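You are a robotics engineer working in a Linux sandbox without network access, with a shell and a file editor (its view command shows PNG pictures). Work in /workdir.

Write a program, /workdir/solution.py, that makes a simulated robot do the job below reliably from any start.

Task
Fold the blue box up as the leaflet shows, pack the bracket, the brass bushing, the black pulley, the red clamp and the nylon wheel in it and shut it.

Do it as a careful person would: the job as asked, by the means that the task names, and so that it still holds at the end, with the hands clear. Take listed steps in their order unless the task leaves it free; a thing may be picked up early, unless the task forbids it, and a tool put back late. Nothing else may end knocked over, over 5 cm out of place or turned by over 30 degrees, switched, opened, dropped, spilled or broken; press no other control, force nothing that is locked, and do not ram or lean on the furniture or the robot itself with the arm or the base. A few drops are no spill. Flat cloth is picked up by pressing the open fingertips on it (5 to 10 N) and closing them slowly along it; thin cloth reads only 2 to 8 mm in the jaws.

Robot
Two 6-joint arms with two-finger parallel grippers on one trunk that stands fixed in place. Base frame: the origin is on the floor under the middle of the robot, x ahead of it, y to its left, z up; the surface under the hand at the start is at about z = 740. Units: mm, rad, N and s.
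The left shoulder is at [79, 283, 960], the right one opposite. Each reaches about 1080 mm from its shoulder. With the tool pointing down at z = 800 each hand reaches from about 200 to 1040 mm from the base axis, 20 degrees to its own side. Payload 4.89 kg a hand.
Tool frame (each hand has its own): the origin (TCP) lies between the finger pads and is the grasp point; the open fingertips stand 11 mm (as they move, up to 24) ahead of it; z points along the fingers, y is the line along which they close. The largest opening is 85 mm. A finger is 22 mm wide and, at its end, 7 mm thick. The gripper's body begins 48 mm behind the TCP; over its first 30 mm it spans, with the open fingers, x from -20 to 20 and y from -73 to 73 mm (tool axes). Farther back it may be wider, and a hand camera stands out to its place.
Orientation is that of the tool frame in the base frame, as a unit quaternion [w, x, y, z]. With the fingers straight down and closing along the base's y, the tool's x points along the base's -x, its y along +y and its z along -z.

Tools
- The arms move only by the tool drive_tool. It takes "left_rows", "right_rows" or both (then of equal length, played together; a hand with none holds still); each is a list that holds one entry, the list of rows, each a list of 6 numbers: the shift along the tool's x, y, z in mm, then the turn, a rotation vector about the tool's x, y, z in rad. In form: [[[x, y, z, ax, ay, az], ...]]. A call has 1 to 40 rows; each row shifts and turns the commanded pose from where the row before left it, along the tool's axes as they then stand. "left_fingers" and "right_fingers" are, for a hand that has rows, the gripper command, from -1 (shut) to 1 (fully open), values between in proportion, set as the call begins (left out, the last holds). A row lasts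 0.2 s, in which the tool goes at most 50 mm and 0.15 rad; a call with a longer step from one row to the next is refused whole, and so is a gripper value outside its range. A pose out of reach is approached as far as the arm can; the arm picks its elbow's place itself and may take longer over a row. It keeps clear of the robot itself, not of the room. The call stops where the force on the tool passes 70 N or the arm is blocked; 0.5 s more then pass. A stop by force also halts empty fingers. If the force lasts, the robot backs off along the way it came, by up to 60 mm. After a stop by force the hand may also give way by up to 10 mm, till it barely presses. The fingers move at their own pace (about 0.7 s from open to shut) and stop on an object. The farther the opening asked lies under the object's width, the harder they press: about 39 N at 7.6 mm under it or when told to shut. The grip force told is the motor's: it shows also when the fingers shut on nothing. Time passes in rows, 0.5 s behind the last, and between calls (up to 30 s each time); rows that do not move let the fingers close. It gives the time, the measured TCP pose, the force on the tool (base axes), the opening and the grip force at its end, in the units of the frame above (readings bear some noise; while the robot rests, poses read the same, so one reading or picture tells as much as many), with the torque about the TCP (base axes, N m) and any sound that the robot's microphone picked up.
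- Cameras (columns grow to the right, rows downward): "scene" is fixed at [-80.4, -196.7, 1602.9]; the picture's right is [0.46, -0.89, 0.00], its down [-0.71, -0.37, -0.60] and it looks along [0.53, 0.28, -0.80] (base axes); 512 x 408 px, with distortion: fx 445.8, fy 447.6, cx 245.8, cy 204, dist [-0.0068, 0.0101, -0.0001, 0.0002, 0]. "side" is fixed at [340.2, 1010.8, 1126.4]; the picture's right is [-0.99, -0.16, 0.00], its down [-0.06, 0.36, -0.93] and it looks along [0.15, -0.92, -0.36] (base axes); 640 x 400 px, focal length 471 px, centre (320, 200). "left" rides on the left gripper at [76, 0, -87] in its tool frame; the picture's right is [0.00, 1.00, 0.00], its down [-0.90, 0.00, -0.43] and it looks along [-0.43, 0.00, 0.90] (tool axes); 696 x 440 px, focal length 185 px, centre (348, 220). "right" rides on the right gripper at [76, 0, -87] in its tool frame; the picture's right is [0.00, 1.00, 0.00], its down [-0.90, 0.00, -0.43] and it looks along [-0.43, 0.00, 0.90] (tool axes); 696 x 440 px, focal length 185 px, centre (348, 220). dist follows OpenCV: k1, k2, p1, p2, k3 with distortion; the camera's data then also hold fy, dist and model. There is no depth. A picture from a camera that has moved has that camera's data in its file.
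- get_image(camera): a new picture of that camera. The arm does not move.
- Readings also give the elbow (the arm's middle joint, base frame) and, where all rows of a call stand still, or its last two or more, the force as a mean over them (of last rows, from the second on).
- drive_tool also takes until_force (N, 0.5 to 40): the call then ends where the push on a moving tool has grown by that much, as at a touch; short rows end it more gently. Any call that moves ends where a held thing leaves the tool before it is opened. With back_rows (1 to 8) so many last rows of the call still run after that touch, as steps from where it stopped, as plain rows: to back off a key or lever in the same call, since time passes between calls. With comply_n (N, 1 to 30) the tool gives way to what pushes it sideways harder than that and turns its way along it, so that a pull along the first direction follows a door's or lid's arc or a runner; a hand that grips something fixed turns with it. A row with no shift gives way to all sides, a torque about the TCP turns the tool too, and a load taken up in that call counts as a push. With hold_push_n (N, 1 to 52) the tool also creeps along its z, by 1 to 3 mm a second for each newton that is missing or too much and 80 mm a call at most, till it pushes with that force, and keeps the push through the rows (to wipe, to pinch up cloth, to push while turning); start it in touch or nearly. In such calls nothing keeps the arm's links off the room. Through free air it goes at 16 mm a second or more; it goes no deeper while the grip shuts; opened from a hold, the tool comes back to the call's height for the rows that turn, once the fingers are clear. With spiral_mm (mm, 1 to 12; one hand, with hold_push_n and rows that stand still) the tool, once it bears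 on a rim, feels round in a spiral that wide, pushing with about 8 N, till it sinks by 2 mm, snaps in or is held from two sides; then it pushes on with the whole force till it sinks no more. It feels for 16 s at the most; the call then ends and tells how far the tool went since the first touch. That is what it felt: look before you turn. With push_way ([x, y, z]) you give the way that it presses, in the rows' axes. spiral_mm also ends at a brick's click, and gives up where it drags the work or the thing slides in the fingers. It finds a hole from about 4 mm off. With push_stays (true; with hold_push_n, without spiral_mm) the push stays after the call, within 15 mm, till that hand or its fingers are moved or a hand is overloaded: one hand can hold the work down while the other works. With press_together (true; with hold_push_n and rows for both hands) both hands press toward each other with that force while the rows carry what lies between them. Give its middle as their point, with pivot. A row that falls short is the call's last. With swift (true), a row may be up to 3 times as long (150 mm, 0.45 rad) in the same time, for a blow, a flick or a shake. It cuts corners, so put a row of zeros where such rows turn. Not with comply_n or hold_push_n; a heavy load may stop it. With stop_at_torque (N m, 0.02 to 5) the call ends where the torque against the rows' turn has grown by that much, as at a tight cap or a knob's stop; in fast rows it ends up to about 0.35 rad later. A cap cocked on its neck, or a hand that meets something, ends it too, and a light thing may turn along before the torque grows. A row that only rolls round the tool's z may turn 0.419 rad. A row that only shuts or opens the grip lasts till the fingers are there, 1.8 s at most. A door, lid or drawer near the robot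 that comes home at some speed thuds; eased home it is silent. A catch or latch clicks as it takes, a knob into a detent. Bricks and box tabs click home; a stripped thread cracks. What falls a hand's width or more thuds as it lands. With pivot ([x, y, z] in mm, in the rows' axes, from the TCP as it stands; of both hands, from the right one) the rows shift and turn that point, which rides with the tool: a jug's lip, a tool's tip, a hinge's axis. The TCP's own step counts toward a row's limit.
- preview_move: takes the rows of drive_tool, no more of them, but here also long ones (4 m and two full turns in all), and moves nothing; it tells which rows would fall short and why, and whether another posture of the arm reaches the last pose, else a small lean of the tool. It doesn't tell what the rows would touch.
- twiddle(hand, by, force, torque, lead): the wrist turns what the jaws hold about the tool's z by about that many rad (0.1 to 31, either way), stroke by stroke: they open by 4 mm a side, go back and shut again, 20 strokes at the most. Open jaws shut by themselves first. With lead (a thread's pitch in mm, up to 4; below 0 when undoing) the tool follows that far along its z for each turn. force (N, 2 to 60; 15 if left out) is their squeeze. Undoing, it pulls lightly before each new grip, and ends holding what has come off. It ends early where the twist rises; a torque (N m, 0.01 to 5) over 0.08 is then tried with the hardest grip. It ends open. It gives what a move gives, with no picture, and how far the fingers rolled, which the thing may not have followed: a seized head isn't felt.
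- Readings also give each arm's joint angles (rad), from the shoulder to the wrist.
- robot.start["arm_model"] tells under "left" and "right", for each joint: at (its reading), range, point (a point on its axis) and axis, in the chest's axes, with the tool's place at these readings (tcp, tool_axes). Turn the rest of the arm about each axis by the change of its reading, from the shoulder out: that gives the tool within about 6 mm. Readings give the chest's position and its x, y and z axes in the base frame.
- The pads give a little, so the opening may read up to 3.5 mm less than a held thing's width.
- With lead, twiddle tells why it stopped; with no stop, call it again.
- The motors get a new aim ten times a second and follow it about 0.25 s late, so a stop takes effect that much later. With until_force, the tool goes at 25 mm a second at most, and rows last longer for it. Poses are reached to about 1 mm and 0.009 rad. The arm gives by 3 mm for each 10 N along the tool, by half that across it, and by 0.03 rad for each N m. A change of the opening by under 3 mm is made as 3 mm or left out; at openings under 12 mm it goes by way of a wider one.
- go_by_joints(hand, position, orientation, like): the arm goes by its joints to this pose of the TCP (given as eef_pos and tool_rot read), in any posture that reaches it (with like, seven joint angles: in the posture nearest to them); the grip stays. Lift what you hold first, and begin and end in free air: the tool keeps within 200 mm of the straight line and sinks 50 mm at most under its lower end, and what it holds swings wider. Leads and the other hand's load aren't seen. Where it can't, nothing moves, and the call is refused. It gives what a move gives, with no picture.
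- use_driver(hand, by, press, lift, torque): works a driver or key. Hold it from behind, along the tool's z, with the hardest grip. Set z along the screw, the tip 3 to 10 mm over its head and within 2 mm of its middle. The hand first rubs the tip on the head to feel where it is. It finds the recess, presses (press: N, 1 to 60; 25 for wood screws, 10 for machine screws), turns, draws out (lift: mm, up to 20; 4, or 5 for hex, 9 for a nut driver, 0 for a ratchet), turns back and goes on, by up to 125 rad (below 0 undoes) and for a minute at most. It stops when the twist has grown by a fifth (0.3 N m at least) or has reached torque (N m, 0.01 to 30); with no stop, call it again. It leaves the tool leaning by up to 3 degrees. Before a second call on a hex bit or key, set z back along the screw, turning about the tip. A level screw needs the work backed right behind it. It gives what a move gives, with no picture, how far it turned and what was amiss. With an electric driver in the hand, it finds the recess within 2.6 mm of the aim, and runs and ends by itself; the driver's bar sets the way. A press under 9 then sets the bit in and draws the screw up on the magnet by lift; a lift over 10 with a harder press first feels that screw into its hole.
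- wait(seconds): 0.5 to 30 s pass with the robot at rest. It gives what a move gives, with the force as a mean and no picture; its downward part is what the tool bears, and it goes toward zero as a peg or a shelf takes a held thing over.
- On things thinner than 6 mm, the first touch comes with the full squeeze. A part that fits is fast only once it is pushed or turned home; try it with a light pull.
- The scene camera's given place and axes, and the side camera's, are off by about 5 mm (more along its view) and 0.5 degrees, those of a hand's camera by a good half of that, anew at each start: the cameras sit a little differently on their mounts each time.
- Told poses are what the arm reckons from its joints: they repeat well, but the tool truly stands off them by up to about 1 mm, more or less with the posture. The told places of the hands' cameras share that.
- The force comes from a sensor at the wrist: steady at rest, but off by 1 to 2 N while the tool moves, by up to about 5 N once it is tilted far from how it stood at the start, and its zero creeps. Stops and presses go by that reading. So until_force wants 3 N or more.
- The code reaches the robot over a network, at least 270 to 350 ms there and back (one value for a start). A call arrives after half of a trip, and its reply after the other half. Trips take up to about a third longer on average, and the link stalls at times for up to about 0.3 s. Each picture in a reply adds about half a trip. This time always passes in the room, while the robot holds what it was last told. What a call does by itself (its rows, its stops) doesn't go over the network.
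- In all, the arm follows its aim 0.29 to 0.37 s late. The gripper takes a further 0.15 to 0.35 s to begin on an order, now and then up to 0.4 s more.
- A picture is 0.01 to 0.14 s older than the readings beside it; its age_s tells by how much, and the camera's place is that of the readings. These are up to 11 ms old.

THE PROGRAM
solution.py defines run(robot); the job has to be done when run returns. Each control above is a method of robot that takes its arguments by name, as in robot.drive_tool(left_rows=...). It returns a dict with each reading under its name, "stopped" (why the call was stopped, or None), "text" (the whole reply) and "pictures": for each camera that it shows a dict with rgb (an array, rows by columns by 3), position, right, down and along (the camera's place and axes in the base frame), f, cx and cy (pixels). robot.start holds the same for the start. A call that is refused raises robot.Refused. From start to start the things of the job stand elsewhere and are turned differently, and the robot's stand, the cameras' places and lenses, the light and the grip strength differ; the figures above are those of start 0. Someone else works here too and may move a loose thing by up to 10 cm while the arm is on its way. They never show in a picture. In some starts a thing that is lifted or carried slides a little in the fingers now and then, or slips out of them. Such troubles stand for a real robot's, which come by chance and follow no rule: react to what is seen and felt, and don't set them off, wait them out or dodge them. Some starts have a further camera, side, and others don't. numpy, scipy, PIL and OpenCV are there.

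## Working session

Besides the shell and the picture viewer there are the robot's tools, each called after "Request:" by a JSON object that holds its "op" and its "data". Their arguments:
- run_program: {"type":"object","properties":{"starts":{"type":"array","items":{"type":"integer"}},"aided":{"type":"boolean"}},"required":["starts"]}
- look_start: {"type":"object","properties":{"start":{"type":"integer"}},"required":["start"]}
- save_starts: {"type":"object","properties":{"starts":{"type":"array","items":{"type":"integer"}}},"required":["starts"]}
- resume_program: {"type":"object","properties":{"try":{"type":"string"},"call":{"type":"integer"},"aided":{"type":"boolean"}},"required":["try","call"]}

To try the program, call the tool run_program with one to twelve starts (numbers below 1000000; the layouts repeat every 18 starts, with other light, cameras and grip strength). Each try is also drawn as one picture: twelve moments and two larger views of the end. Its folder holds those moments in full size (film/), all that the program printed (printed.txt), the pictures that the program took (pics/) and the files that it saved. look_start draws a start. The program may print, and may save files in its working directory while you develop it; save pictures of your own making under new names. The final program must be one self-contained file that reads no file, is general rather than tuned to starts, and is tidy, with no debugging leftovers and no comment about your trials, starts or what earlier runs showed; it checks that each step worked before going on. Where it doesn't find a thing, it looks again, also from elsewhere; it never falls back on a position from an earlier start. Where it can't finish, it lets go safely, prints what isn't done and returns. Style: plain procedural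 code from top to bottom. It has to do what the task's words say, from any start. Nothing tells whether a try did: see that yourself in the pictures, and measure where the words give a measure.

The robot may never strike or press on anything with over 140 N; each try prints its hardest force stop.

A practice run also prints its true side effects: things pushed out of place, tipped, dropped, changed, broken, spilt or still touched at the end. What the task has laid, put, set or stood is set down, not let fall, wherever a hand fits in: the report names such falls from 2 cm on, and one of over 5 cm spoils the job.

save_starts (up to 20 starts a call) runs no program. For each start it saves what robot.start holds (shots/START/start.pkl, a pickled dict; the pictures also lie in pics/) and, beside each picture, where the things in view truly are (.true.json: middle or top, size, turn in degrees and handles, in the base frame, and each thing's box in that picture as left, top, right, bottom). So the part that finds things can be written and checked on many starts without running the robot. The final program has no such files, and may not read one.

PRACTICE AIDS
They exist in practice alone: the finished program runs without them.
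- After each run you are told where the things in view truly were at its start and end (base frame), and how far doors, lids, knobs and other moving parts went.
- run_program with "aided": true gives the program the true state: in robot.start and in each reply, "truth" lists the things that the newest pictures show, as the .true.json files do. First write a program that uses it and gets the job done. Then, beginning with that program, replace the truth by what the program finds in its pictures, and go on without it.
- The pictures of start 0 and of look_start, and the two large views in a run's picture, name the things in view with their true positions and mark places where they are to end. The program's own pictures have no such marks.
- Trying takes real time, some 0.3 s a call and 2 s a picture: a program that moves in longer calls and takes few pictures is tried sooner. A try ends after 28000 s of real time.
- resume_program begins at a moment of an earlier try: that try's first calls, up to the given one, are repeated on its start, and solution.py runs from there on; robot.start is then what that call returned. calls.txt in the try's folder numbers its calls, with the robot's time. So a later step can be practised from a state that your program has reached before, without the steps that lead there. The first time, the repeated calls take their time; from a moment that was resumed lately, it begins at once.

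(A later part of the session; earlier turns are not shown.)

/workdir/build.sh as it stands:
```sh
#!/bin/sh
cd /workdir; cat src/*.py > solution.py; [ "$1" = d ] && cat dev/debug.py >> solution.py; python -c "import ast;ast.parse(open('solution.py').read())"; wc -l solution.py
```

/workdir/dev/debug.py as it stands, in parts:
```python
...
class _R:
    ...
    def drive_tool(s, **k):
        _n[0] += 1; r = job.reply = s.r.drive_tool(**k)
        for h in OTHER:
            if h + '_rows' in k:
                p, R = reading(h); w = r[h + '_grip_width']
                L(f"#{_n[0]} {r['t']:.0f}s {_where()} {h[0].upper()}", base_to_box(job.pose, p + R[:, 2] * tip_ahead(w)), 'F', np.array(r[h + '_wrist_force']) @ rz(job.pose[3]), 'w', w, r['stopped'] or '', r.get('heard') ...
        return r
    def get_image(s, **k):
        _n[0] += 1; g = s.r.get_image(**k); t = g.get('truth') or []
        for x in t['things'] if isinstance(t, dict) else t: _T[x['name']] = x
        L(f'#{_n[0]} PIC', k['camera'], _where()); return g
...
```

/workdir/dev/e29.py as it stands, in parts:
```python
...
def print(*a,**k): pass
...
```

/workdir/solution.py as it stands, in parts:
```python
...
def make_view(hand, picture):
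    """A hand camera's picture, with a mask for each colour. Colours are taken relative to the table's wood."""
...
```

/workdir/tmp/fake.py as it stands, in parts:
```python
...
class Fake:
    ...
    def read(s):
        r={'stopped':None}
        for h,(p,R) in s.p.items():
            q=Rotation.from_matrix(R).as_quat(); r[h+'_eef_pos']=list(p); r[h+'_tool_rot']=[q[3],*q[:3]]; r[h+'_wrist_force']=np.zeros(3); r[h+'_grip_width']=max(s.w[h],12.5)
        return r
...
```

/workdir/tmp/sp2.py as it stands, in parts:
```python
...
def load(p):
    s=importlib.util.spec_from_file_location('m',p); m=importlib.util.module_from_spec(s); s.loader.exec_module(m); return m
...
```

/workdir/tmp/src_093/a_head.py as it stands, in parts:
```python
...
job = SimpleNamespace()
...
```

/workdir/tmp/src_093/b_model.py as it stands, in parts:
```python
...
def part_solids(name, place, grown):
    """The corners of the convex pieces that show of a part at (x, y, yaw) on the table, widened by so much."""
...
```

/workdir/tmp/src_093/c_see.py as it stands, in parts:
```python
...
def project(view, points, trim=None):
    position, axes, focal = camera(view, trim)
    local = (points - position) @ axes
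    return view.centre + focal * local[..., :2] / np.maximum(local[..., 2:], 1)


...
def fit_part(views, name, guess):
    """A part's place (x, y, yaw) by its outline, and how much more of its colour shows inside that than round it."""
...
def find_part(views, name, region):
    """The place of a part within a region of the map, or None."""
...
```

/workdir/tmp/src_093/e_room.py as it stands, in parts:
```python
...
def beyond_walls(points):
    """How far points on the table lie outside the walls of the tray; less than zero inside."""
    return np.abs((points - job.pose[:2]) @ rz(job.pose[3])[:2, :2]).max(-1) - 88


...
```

View /workdir/runs/093_start2021/film.png

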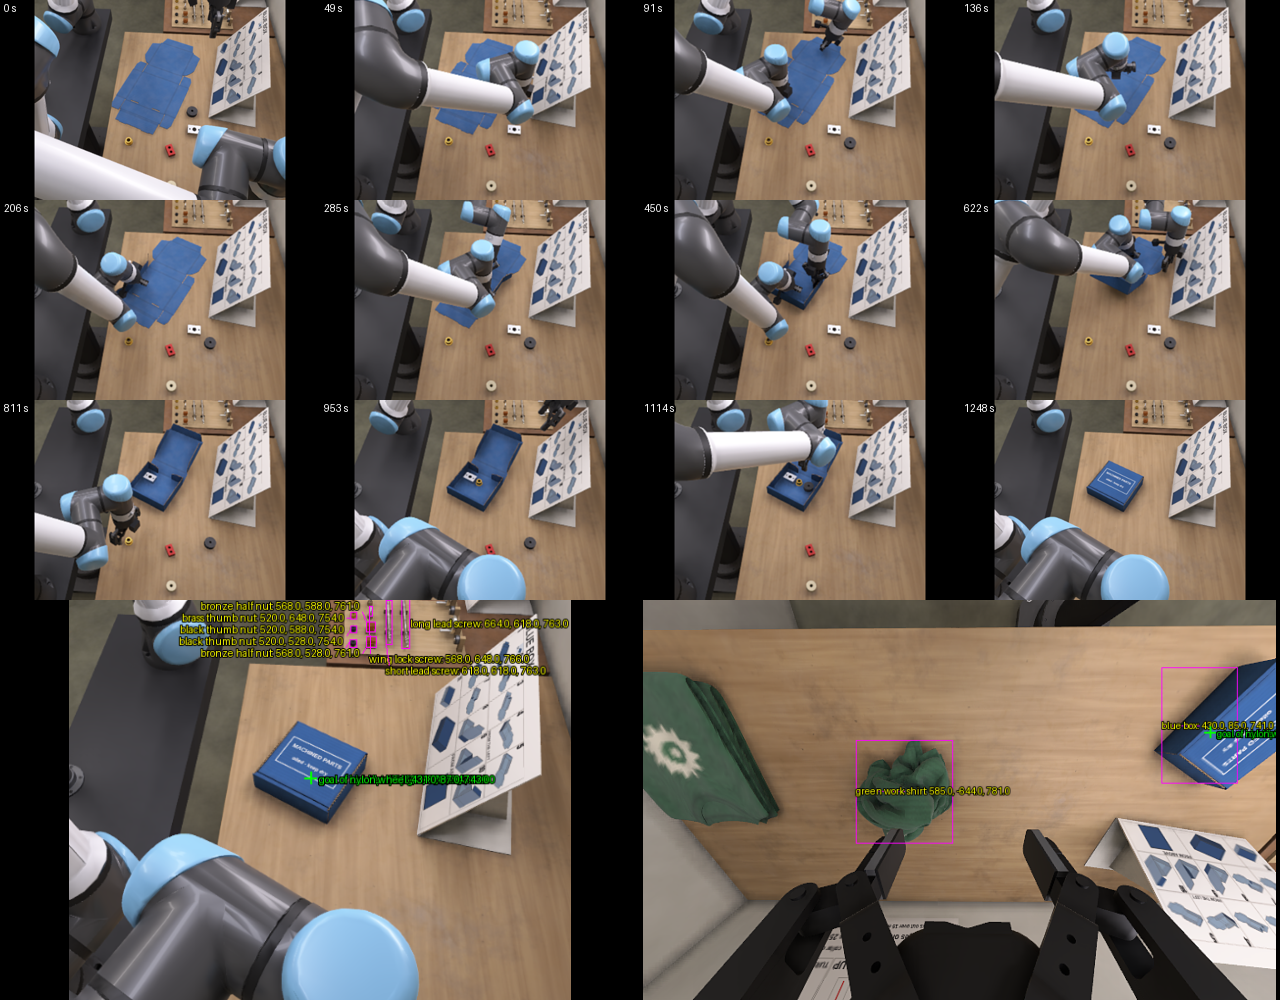

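```bash
cd /workdir && cat > tmp/v1.py <<'E'
import sys, json, cv2, numpy as np
sys.path.insert(0,'/workdir')
import solution as S
def pic(path):
    j=json.load(open(path+'.json')); j['rgb']=cv2.imread(path+'.png')[...,::-1]
    return j
if __name__=='__main__':
    d='runs/093_start2021/pics/'
    print(open(d+'350_right.json').read()[:700])
    out=[]
    for n in ('350','371','455'):
        p=pic(d+n+'_right'); v=S.make_view('right',p)
        im=p['rgb'][...,::-1].copy(); m=im.copy(); m[v.masks['black pulley']]=(255,0,255); m[v.masks['wood']]//=2
        out.append(np.hstack([im,m]))
    cv2.imwrite('tmp/o.png',np.vstack(out))
E
python tmp/v1.py
```

```text
{"position": [158.4, 58.4, 906.6], "right": [0.5035, 0.8639, 0.0037], "down": [0.7781, -0.4554, 0.4326], "along": [0.3754, -0.2149, -0.9016], "f": 185.3, "cx": 348.0, "cy": 220.0, "age_s": 0.039}
```

View /workdir/tmp/o.png

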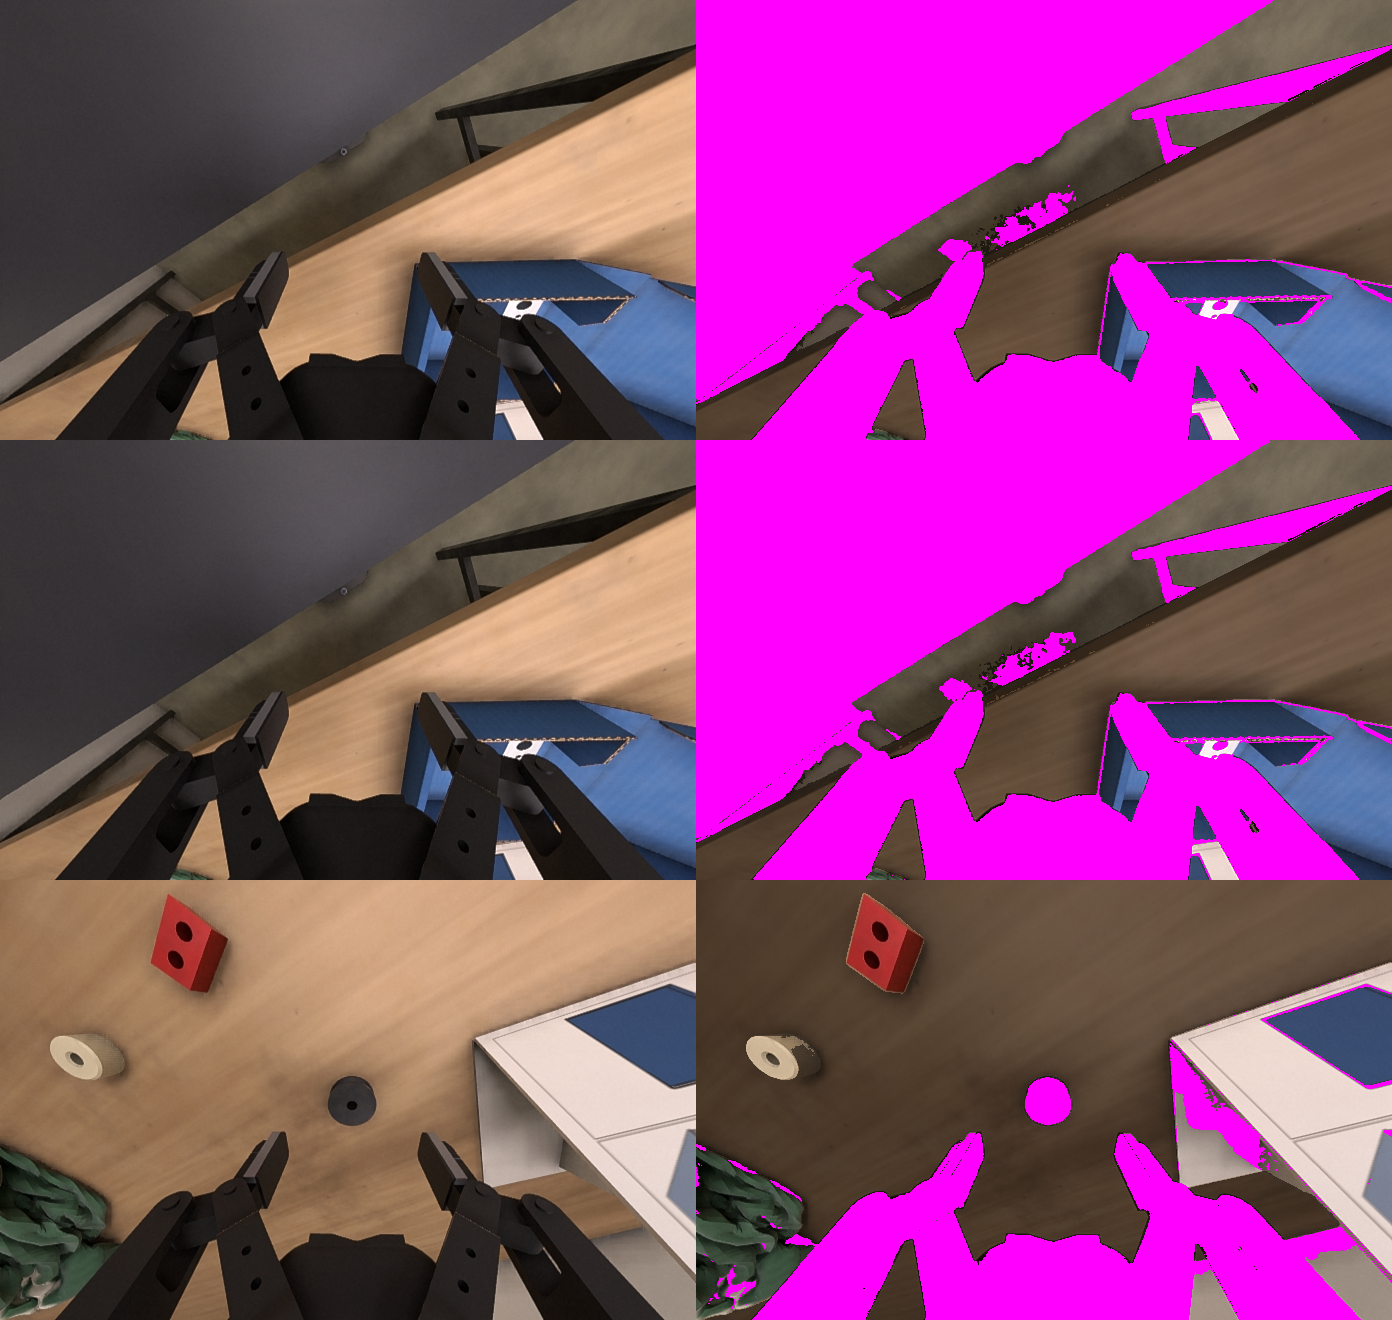

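```bash
cd /workdir && cat > tmp/v2.py <<'E'
import sys; sys.path.insert(0,'tmp')
from v1 import *
d='runs/093_start2021/pics/'
S.job.trim={h:np.zeros(7) for h in ('left','right')}; S.job.pose=np.array([430,85,740,-28.]); S.job.places={}
out=[]
for n in ('319','369','453'):
    p=pic(d+n+'_right'); v=S.make_view('right',p)
    pl=S.find_part([v],'black pulley',S.beyond_walls(S.GRID)<60)
    print(n,pl, None if pl is None else S.fit_part([v],'black pulley',pl))
    im=p['rgb'][...,::-1].copy(); m=im.copy(); m[v.masks['black pulley']]=(255,0,255); m[v.masks['wood']]//=2
    if pl is not None:
        for s in S.part_solids('black pulley',pl,0):
            cv2.polylines(m,[cv2.convexHull(S.project(v,s).astype(np.int32))],True,(0,255,0))
    out.append(np.hstack([im,m]))
cv2.imwrite('tmp/o.png',np.vstack(out[:2]))
E
python tmp/v2.py
```

```text
319 [228.5  24.    0. ] (array([228.5,  24. ,   0. ]), 0.0)
369 [228.  26.   0.] (array([228.,  26.,   0.]), 0.0)
453 [229.  22.   0.] (array([229.,  22.,   0.]), 0.0)
```

View /workdir/tmp/o.png

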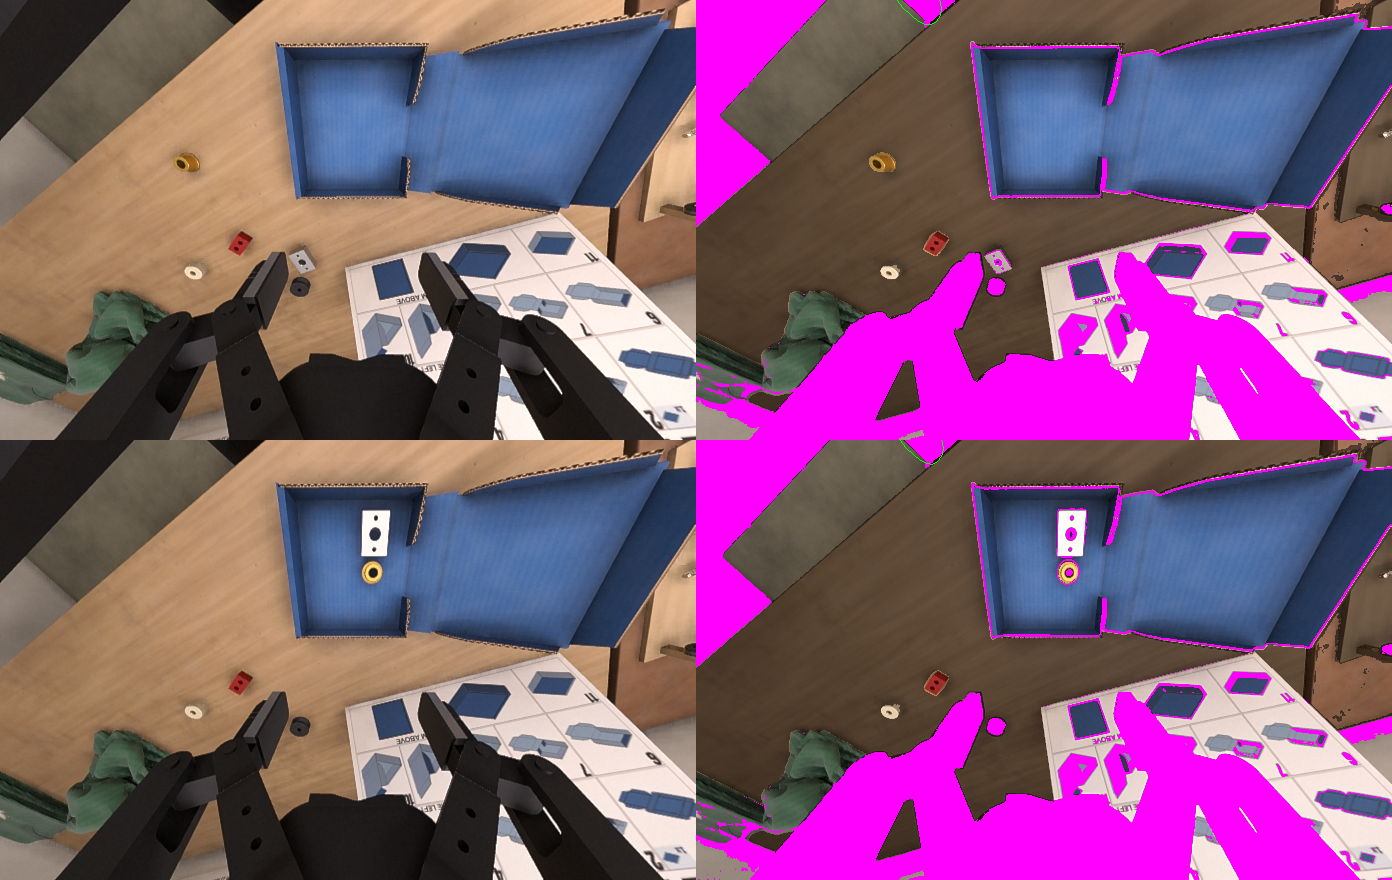

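```bash
cd /workdir && awk 'NR>=60 && NR<=125' runs/093_start2022/calls.txt | awk '{printf "%s %s %s | ", $1,$2,substr($4,1,5)}'; echo; ls runs/093_start2022/pics/*.png | xargs -n1 basename | tr '\n' ' '; ls runs/093_start2022/film
```

```text
60 137.4 drive | 61 139.0 drive | 62 142.2 drive | 63 145.5 drive | 64 147.6 drive | 65 150.1 drive | 66 155.1 drive | 67 157.2 drive | 68 159.6 drive | 69 169.5 drive | 70 171.0 drive | 71 172.3 drive | 72 174.2 drive | 73 177.8 drive | 74 180.5 drive | 75 180.8 get_i | 76 183.8 drive | 77 186.8 drive | 78 189.1 drive | 79 191.5 drive | 80 195.9 drive | 81 198.1 drive | 82 200.5 drive | 83 202.6 drive | 84 204.0 drive | 85 205.4 drive | 86 207.2 drive | 87 211.0 drive | 88 213.6 drive | 89 213.9 get_i | 90 216.0 drive | 91 216.3 get_i | 92 219.8 drive | 93 220.2 get_i | 94 225.7 drive | 95 226.0 get_i | 96 229.8 drive | 97 230.2 get_i | 98 232.1 drive | 99 234.9 drive | 100 239.1 drive | 101 239.4 get_i | 102 243.0 drive | 103 243.3 get_i | 104 248.8 drive | 105 249.2 get_i | 106 252.9 drive | 107 253.2 get_i | 108 255.6 drive | 109 260.5 drive | 110 262.7 drive | 111 265.1 drive | 112 269.4 drive | 113 271.8 drive | 114 274.1 drive | 115 276.2 drive | 116 278.3 drive | 117 280.5 drive | 118 284.2 drive | 119 287.9 drive | 120 291.5 drive | 121 291.8 get_i | 122 295.5 drive | 123 295.9 get_i | 124 300.4 drive | 125 300.7 get_i | 
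000_left.png 000_right.png 000_scene.png 000_side.png 006_left.png 009_left.png 011_left.png 016_right.png 018_right.png 021_right.png 025_right.png 039_right.png 054_right.png 069_right.png 099_left.png 116_left.png 118_left.png 120_left.png 123_left.png 125_left.png 130_right.png 132_right.png 134_right.png 137_right.png 153_left.png 155_left.png 158_left.png 161_right.png 163_right.png 166_right.png 185_left.png 205_left.png 228_right.png 256_right.png 263_right.png 284_left.png 288_right.png 308_right.png 327_left.png 347_left.png 365_left.png 368_right.png 380_right.png 383_right.png 394_right.png 397_right.png 409_right.png 412_right.png 423_right.png 426_right.png 438_right.png 441_right.png 465_right.png 467_right.png 00_0s.png
01_49s.png
02_84s.png
03_125s.png
04_180s.png
05_253s.png
06_366s.png
07_518s.png
08_716s.png
09_843s.png
10_986s.png
11_1133s.png
```

View /workdir/runs/093_start2022/film.png

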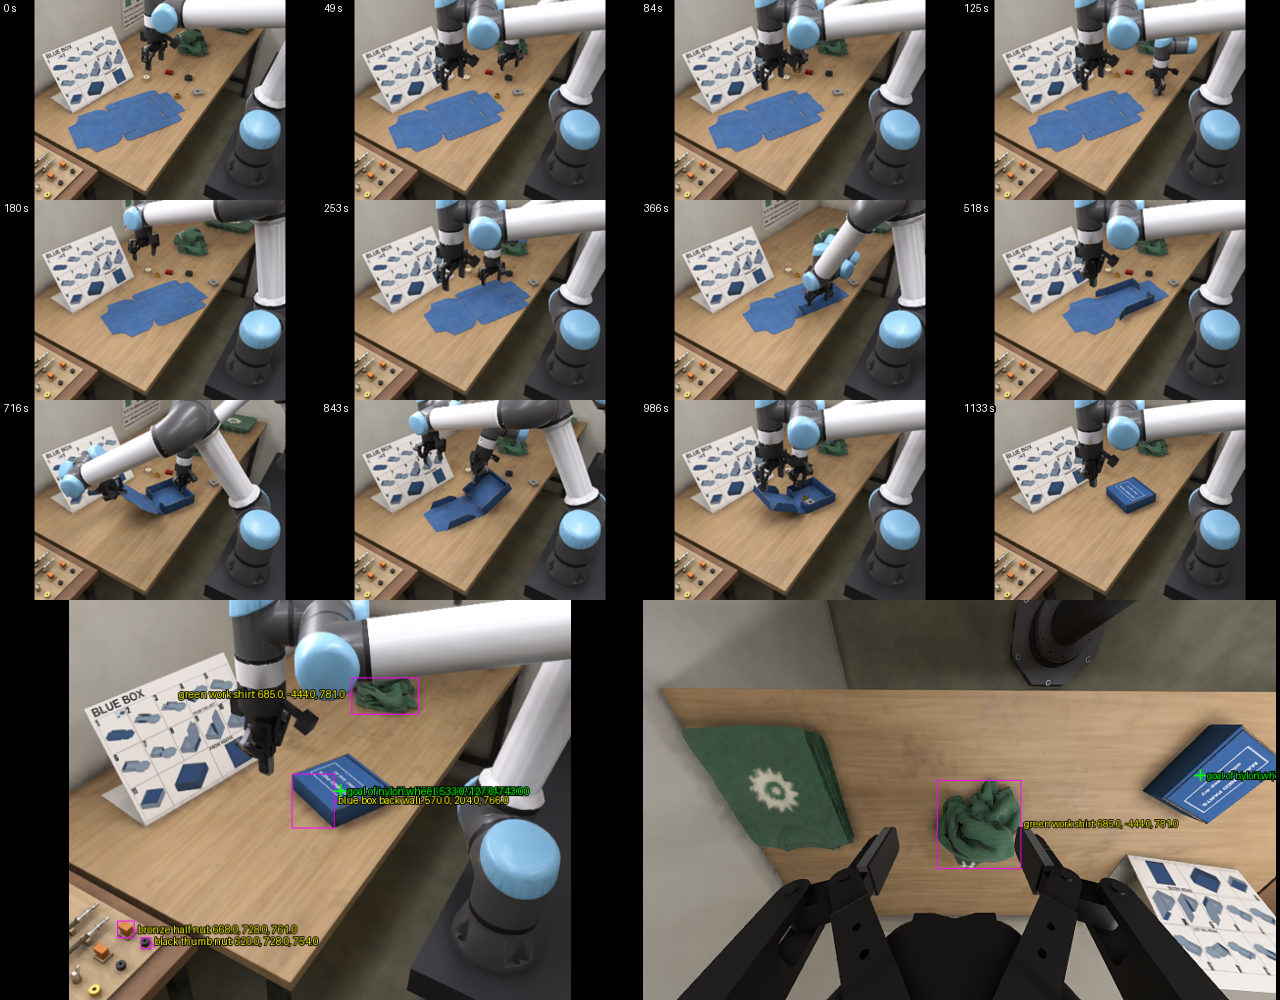

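```bash
cd /workdir && cat > solution.py <<'E'
def run(robot):
    print(robot.start['text'][:1800])
    for c in ('side', 'left', 'right'):
        try: robot.get_image(camera=c)
        except Exception as e: print(e)
E
```

```text
(no output)
```

Request:
{"op": "resume_program", "data": {"try": "093_start2022", "call": 115, "aided": true}}

```text
start 2022: the program ran to its end; ended at 278 s after 3 calls; force stops 1, the hardest at 70 N; side effects: parts box is still touched; picture: runs/094_start2022/film.png
truly, at the start (base frame, mm): blue box middle [592.0, 297.0, 741.0], turned -29.0 degrees; bracket middle [428.0, 19.0, 749.0], turned -138.0 degrees; blue box inside top [593.0, 299.0, 743.0], turned -29.0 degrees; brass bushing middle [506.0, 100.0, 750.0], turned 101.0 degrees; black pulley middle [530.0, -81.0, 749.0], turned -20.0 degrees; red clamp middle [652.0, -77.0, 749.0], turned 10.0 degrees; nylon wheel middle [731.0, 44.0, 750.0], turned -142.0 degrees; blue box left side middle [491.0, 354.0, 741.0], turned to 0.0 degrees (shut 90.0, open 0.0); blue box left front ear middle [436.0, 256.0, 741.0], turned to -0.0 degrees (shut 90.0, open 0.0); blue box left back ear middle [545.0, 451.0, 741.0], turned to 0.0 degrees (shut 90.0, open 0.0); blue box front wall middle [538.0, 200.0, 741.0], turned to -0.0 degrees (shut 90.0, open 0.0); blue box back wall middle [646.0, 395.0, 741.0], turned to -0.0 degrees (shut 90.0, open 0.0); blue box wall top middle [524.0, 176.0, 741.0], turned to -0.0 degrees (shut 90.0, open 0.0); blue box inner wall middle [511.0, 152.0, 741.0], turned to -0.0 degrees (shut 90.0, open 0.0); blue box right side middle [693.0, 241.0, 741.0], turned to 0.0 degrees (shut 90.0, open 0.0); blue box left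 lid wing middle [607.0, 542.0, 741.0], turned to 0.0 degrees (shut 90.0, open 0.0)
truly, at the end (base frame, mm): blue box middle [527.0, 136.0, 741.0], turned -27.0 degrees; bracket middle [392.0, -106.0, 749.0], turned 150.0 degrees; blue box inside top [528.0, 137.0, 743.0], turned -27.0 degrees; brass bushing middle [695.0, -15.0, 750.0], turned 101.0 degrees; black pulley middle [547.0, -123.0, 749.0], turned -20.0 degrees; red clamp middle [652.0, -77.0, 749.0], turned 10.0 degrees; nylon wheel middle [763.0, -28.0, 750.0], turned -142.0 degrees; blue box left side middle [424.0, 189.0, 742.0], turned to 0.0 degrees (shut 90.0, open 0.0); blue box right side middle [630.0, 83.0, 742.0], turned to 0.3 degrees (shut 90.0, open 0.0); blue box front wall middle [476.0, 37.0, 742.0], turned to 0.2 degrees (shut 90.0, open 0.0); blue box left front ear middle [373.0, 89.0, 742.0], turned to 0.1 degrees (shut 90.0, open 0.0); blue box left back ear middle [475.0, 287.0, 742.0], turned to 0.1 degrees (shut 90.0, open 0.0); blue box right front ear middle [579.0, -17.0, 742.0], turned to 0.2 degrees (shut 90.0, open 0.0); blue box wall top middle [464.0, 12.0, 742.0], turned to 0.2 degrees (shut 90.0, open 0.0); blue box back wall middle [578.0, 235.0, 741.0], turned to 0.0 degrees (shut 90.0, open 0.0); blue box right back ear middle [681.0, 181.0, 742.0], turned to 0.1 degrees (shut 90.0, open 0.0)
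truly, parts that move: blue box left side turns from 90 (shut) to 0 (open) degrees: 0 at the start, 0 to 0.1 on the way, 0 at the end; blue box left front ear turns from 90 (shut) to 0 (open) degrees: -0 at the start, -0 to 0.1 on the way, 0.1 at the end; blue box left back ear turns from 90 (shut) to 0 (open) degrees: 0 at the start, 0 to 0.1 on the way, 0.1 at the end; blue box front wall turns from 90 (shut) to 0 (open) degrees: -0 at the start, -0 to 0.2 on the way, 0.2 at the end; blue box back wall turns from 90 (shut) to 0 (open) degrees: -0 at the start, -0 to 0.1 on the way, 0 at the end; blue box wall top turns from 90 (shut) to 0 (open) degrees: -0 at the start, -0.1 to 0.2 on the way, 0.2 at the end; blue box inner wall turns from 90 (shut) to 0 (open) degrees: -0 at the start, -0 to 0.1 on the way, 0.1 at the end; blue box right side turns from 90 (shut) to 0 (open) degrees: 0 at the start, 0 to 0.3 on the way, 0.3 at the end
t: 276.2
left_eef_pos: [391.6, 204.0, 750.5]
left_tool_rot: [-0.002, 0.234, 0.972, 0.0]
left_wrist_force: [0.0, -0.3, 0.6]
left_moment: [-0.03, -0.02, 0.02]
left_grip_width: 85.0
left_gripper_force: 0.3
left_joint angles: [0.232, 0.333, 0.0, 2.459, 2.791, 1.571, -0.241]
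left_elbow: [194.1, 380.9, 1362.0]
right_eef_pos: [560.3, 97.1, 769.4]
right_tool_rot: [0.231, -0.504, 0.821, 0.138]
right_wrist_force: [-0.5, -1.7, 3.3]
right_moment: [0.07, -0.02, -0.04]
right_grip_width: 0.0
right_gripper_force: 13.2
right_joint angles: [0.518, 0.764, 0.0, 1.836, 3.072, 1.288, -0.513]
right_elbow: [312.2, -267.9, 1266.9]
left joints allow a turn about the tool's z of: [2.793, -3.142]
chest position: [0.1, 0.1, 960.0]
chest axes: [[1.0, 0.0, 0.0001], [0.0, 1.0, 0.0], [-0.0001, 0.0, 1.0]]
stops so far: 1, the hardest at 70 N
stopped in row 7 (right hand): the force on the tool passed its limit at 70 N (the readings are from after the stop); the commanded pose is now the measured one
```

```bash
cd /workdir && cat > solution.py <<'E'
import numpy as np
np.set_printoptions(precision=1, suppress=True)
def run(robot):
    r = robot.start
    print(r['left_eef_pos'], r['left_wrist_force'], r['right_eef_pos'], r['right_wrist_force'])
    for k, (dx, dz) in enumerate([(-4, -1.6), (-2.5, 0), (-2.5, 0), (-2, 0), (-1.5, 0), (-1.5, 0), (-1.5, 0)]):
        r = robot.drive_tool(left_rows=[[[dx, 0, dz, 0, 0, 0], [0] * 6]])
        print(k, r['left_eef_pos'], r['left_wrist_force'], r['right_eef_pos'], r['right_wrist_force'], r['stopped'])
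        if r['stopped']: break
E
grep -hE "lift_edge L" runs/082_start22[0-5]/log.txt | head -24 | cut -c1-120
```

```text
#94 234s crease>lift_edge L [-142.3    0.    19.5] F [-15.4   1.1   0.1] w 85.3   
#95 238s crease>lift_edge L [-123.8   -0.2   37.2] F [-7.4 -0.5  3.3] w 85.3   
#113 300s crease>lift_edge L [145.8   1.3  24.9] F [20.1  2.5  5. ] w 85.6   
#114 304s crease>lift_edge L [123.7  -0.6  36.9] F [5.6 0.7 1.1] w 84.8   
#227 660s crease>lift_edge L [-131.9  234.3   15.8] F [-11.7   1.4  -2.2] w 60.5   
#228 664s crease>lift_edge L [-118.5  233.7   32. ] F [-12.9   2.3   9.1] w 60.5   
#245 720s crease>lift_edge L [133.9 235.3  20.7] F [19.4  0.   3.1] w 59.9   
#246 724s crease>lift_edge L [116.7 234.2  30.6] F [7.2 0.1 1.8] w 59.9   
#265 786s crease>lift_edge L [  0.3 346.3  21.3] F [-0.1 21.3  6.4] w 85.6   
#266 789s crease>lift_edge L [  0.4 327.7  31.8] F [ 0.5  3.5 -1.2] w 84.8   
#68 168s crease>lift_edge L [-144.4    0.9   20. ] F [-17.1   2.9   1. ] w 85.2   
#69 171s crease>lift_edge L [-125.2    0.7   38. ] F [-7.6  1.   3.8] w 85.2   
#86 230s crease>lift_edge L [143.9   0.9  24.7] F [17.5  2.6  4.4] w 85.6   
#87 234s crease>lift_edge L [123.5  -0.8  37.2] F [ 4.5 -1.8  1. ] w 85.2   
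#198 585s crease>lift_edge L [-132.4  234.8   18.5] F [-18.3   4.4   1.5] w 60.1   
#199 588s crease>lift_edge L [-117.4  234.7   30.8] F [-9.6 -0.   4. ] w 60.5   
#216 645s crease>lift_edge L [132.4 236.2  21.4] F [16.5  4.   3.5] w 60.5   
#217 649s crease>lift_edge L [117.3 234.6  30.7] F [5.5 1.1 2.3] w 60.1   
#234 706s crease>lift_edge L [  0.  346.6  21.7] F [-3.1 16.6  4.3] w 85.6   
#235 709s crease>lift_edge L [  0.1 328.7  32.7] F [-1.9  4.6  0.8] w 84.9   
#134 319s crease>lift_edge L [-143.5   -0.4   20.5] F [-19.    0.1   2.9] w 84.7   
#135 323s crease>lift_edge L [-123.9   -0.4   38.3] F [-7.3  1.2  3.7] w 85.0   
#151 378s crease>lift_edge L [144.8   1.9  23.7] F [17.8  4.1  4.3] w 85.8   
#152 382s crease>lift_edge L [124.7   0.4  36.3] F [4.9 1.8 0.3] w 84.7   
```

Request:
{"op": "resume_program", "data": {"try": "093_start2022", "call": 114, "aided": true}}

```text
start 2022: the program ran to its end; ended at 284 s after 7 calls; force stops 0; side effects: parts box is still touched; parts box left side is still touched; picture: runs/095_start2022/film.png
truly, at the start (base frame, mm): blue box middle [592.0, 297.0, 741.0], turned -29.0 degrees; bracket middle [428.0, 19.0, 749.0], turned -138.0 degrees; blue box inside top [593.0, 299.0, 743.0], turned -29.0 degrees; brass bushing middle [506.0, 100.0, 750.0], turned 101.0 degrees; black pulley middle [530.0, -81.0, 749.0], turned -20.0 degrees; red clamp middle [652.0, -77.0, 749.0], turned 10.0 degrees; nylon wheel middle [731.0, 44.0, 750.0], turned -142.0 degrees; blue box left side middle [491.0, 354.0, 741.0], turned to 0.0 degrees (shut 90.0, open 0.0); blue box left front ear middle [436.0, 256.0, 741.0], turned to -0.0 degrees (shut 90.0, open 0.0); blue box left back ear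 middle [545.0, 451.0, 741.0], turned to 0.0 degrees (shut 90.0, open 0.0); blue box front wall middle [538.0, 200.0, 741.0], turned to -0.0 degrees (shut 90.0, open 0.0); blue box back wall middle [646.0, 395.0, 741.0], turned to -0.0 degrees (shut 90.0, open 0.0); blue box wall top middle [524.0, 176.0, 741.0], turned to -0.0 degrees (shut 90.0, open 0.0); blue box inner wall middle [511.0, 152.0, 741.0], turned to -0.0 degrees (shut 90.0, open 0.0); blue box right side middle [693.0, 241.0, 741.0], turned to 0.0 degrees (shut 90.0, open 0.0); blue box left lid wing middle [607.0, 542.0, 741.0], turned to 0.0 degrees (shut 90.0, open 0.0)
truly, at the end (base frame, mm): blue box middle [527.0, 136.0, 741.0], turned -27.0 degrees; bracket middle [392.0, -106.0, 749.0], turned 150.0 degrees; blue box inside top [528.0, 137.0, 743.0], turned -27.0 degrees; brass bushing middle [695.0, -15.0, 750.0], turned 101.0 degrees; black pulley middle [547.0, -123.0, 749.0], turned -20.0 degrees; red clamp middle [652.0, -77.0, 749.0], turned 10.0 degrees; nylon wheel middle [763.0, -28.0, 750.0], turned -142.0 degrees; blue box left side middle [423.0, 189.0, 741.0], turned to -0.0 degrees (shut 90.0, open 0.0); blue box right side middle [630.0, 83.0, 742.0], turned to 0.1 degrees (shut 90.0, open 0.0); blue box front wall middle [476.0, 37.0, 742.0], turned to 0.0 degrees (shut 90.0, open 0.0); blue box left front ear middle [372.0, 88.0, 742.0], turned to 0.1 degrees (shut 90.0, open 0.0); blue box left back ear middle [474.0, 287.0, 741.0], turned to 0.1 degrees (shut 90.0, open 0.0); blue box right front ear middle [579.0, -17.0, 742.0], turned to 0.0 degrees (shut 90.0, open 0.0); blue box wall top middle [464.0, 12.0, 742.0], turned to 0.2 degrees (shut 90.0, open 0.0);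 blue box back wall middle [577.0, 235.0, 741.0], turned to 0.1 degrees (shut 90.0, open 0.0); blue box right back ear middle [680.0, 182.0, 742.0], turned to 0.1 degrees (shut 90.0, open 0.0)
truly, parts that move: blue box left side turns from 90 (shut) to 0 (open) degrees: 0 at the start, 0 to 0.1 on the way, -0 at the end; blue box left front ear turns from 90 (shut) to 0 (open) degrees: -0 at the start, -0 to 0.1 on the way, 0.1 at the end; blue box left back ear turns from 90 (shut) to 0 (open) degrees: 0 at the start, 0 to 0.1 on the way, 0.1 at the end; blue box front wall turns from 90 (shut) to 0 (open) degrees: -0 at the start, -0 to -0 on the way, 0 at the end; blue box back wall turns from 90 (shut) to 0 (open) degrees: -0 at the start, -0 to 0.1 on the way, 0.1 at the end; blue box wall top turns from 90 (shut) to 0 (open) degrees: -0 at the start, -0.1 to 0.2 on the way, 0.2 at the end; blue box inner wall turns from 90 (shut) to 0 (open) degrees: -0 at the start, -0 to 0.1 on the way, 0.1 at the end; blue box right side turns from 90 (shut) to 0 (open) degrees: 0 at the start, 0 to 0.1 on the way, 0.1 at the end
[384.7, 207.7, 750.5] [-1.5, -1.0, 5.0] [558.3, 98.3, 768.9] [-6.6, -4.6, 40.2]
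0 [387.4, 206.0, 750.5] [-0.5, 0.2, 1.1] [558.3, 98.3, 768.9] [-6.7, -4.7, 39.8] None
1 [388.2, 205.9, 750.8] [-5.4, 2.6, 0.0] [558.3, 98.4, 768.9] [-6.4, -4.7, 40.0] None
2 [388.5, 205.7, 750.8] [-11.1, 6.7, 1.6] [558.6, 98.3, 768.9] [-5.4, -4.9, 39.5] None
3 [389.8, 205.0, 750.8] [-14.7, 8.9, 2.7] [559.8, 98.0, 768.8] [-2.3, -5.8, 38.7] None
4 [390.2, 204.5, 750.8] [-16.4, 9.6, 3.3] [560.6, 97.6, 768.8] [-0.3, -5.5, 38.4] None
5 [390.6, 204.3, 750.8] [-17.2, 10.1, 3.2] [561.0, 97.5, 768.8] [0.3, -5.8, 38.4] None
6 [391.6, 204.0, 751.0] [-19.3, 11.1, 4.4] [561.6, 97.4, 768.9] [2.3, -6.7, 37.9] None
```

```bash
cd /workdir && ./build.sh && for s in 2016 2017 2018 2024; do ls runs/093_start$s/pics/*.png | xargs -n1 basename | sed 's/.png//' | head -36 | tr '\n' ' '; echo; done
```

```text
1296 solution.py
000_left 000_right 000_scene 000_side 008_left 010_left 013_left 017_right 019_right 022_right 026_right 040_right 055_right 070_right 084_right 094_left 096_left 099_left 102_right 105_right 107_right 111_right 138_left 154_left 170_left 172_left 174_left 177_left 179_left 183_right 185_right 188_right 190_right 210_left 232_left 255_right 
000_left 000_right 000_scene 000_side 005_left 007_left 010_left 014_right 016_right 019_right 023_right 037_right 052_right 067_right 077_left 080_left 082_left 086_right 088_right 091_right 095_right 123_left 141_left 143_left 145_left 148_left 150_left 154_right 157_right 159_right 161_right 181_left 201_left 225_right 252_right 260_right 
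000_left 000_right 000_scene 000_side 005_left 008_left 010_left 015_right 017_right 020_right 024_right 039_right 053_right 064_left 066_left 069_left 073_right 075_right 078_right 096_left 098_left 100_left 103_left 105_left 110_right 112_right 114_right 117_right 138_left 159_left 183_right 212_right 219_right 240_left 244_right 264_right 
000_left 000_right 000_scene 000_side 008_left 010_left 013_left 017_right 019_right 022_right 026_right 040_right 051_left 054_left 056_left 061_right 063_right 066_right 070_right 083_right 096_right 124_left 142_left 144_left 146_left 149_left 151_left 155_right 158_right 160_right 162_right 182_left 202_left 226_right 254_right 262_right 
```

```bash
cd /workdir && python - <<'E'
import cv2, numpy as np, json
rows=[]
for s,a,b in ((2016,'084','111'),(2017,'067','095'),(2018,'053','075'),(2024,'040','070')):
    d=f'runs/093_start{s}/pics/'
    ims=[cv2.imread(d+n+'_right.png') for n in (a,b)]
    for n,im in zip((a,b),ims):
        j=json.load(open(d+n+'_right.json')); p=np.array(j['position']); ax=np.array([j['right'],j['down'],j['along']]).T
        tcp=p+ax@np.array([0,-0.9*-76-0.43*87,-0.43*-76+0.9*87])
        cv2.putText(im,f'{s} {n} tcp {tcp.round()}',(5,20),0,0.6,(255,255,255),2)
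    rows.append(np.hstack(ims))
cv2.imwrite('tmp/o.png',cv2.resize(np.vstack(rows),None,fx=0.8,fy=0.8))
E
```

```text
(no output)
```

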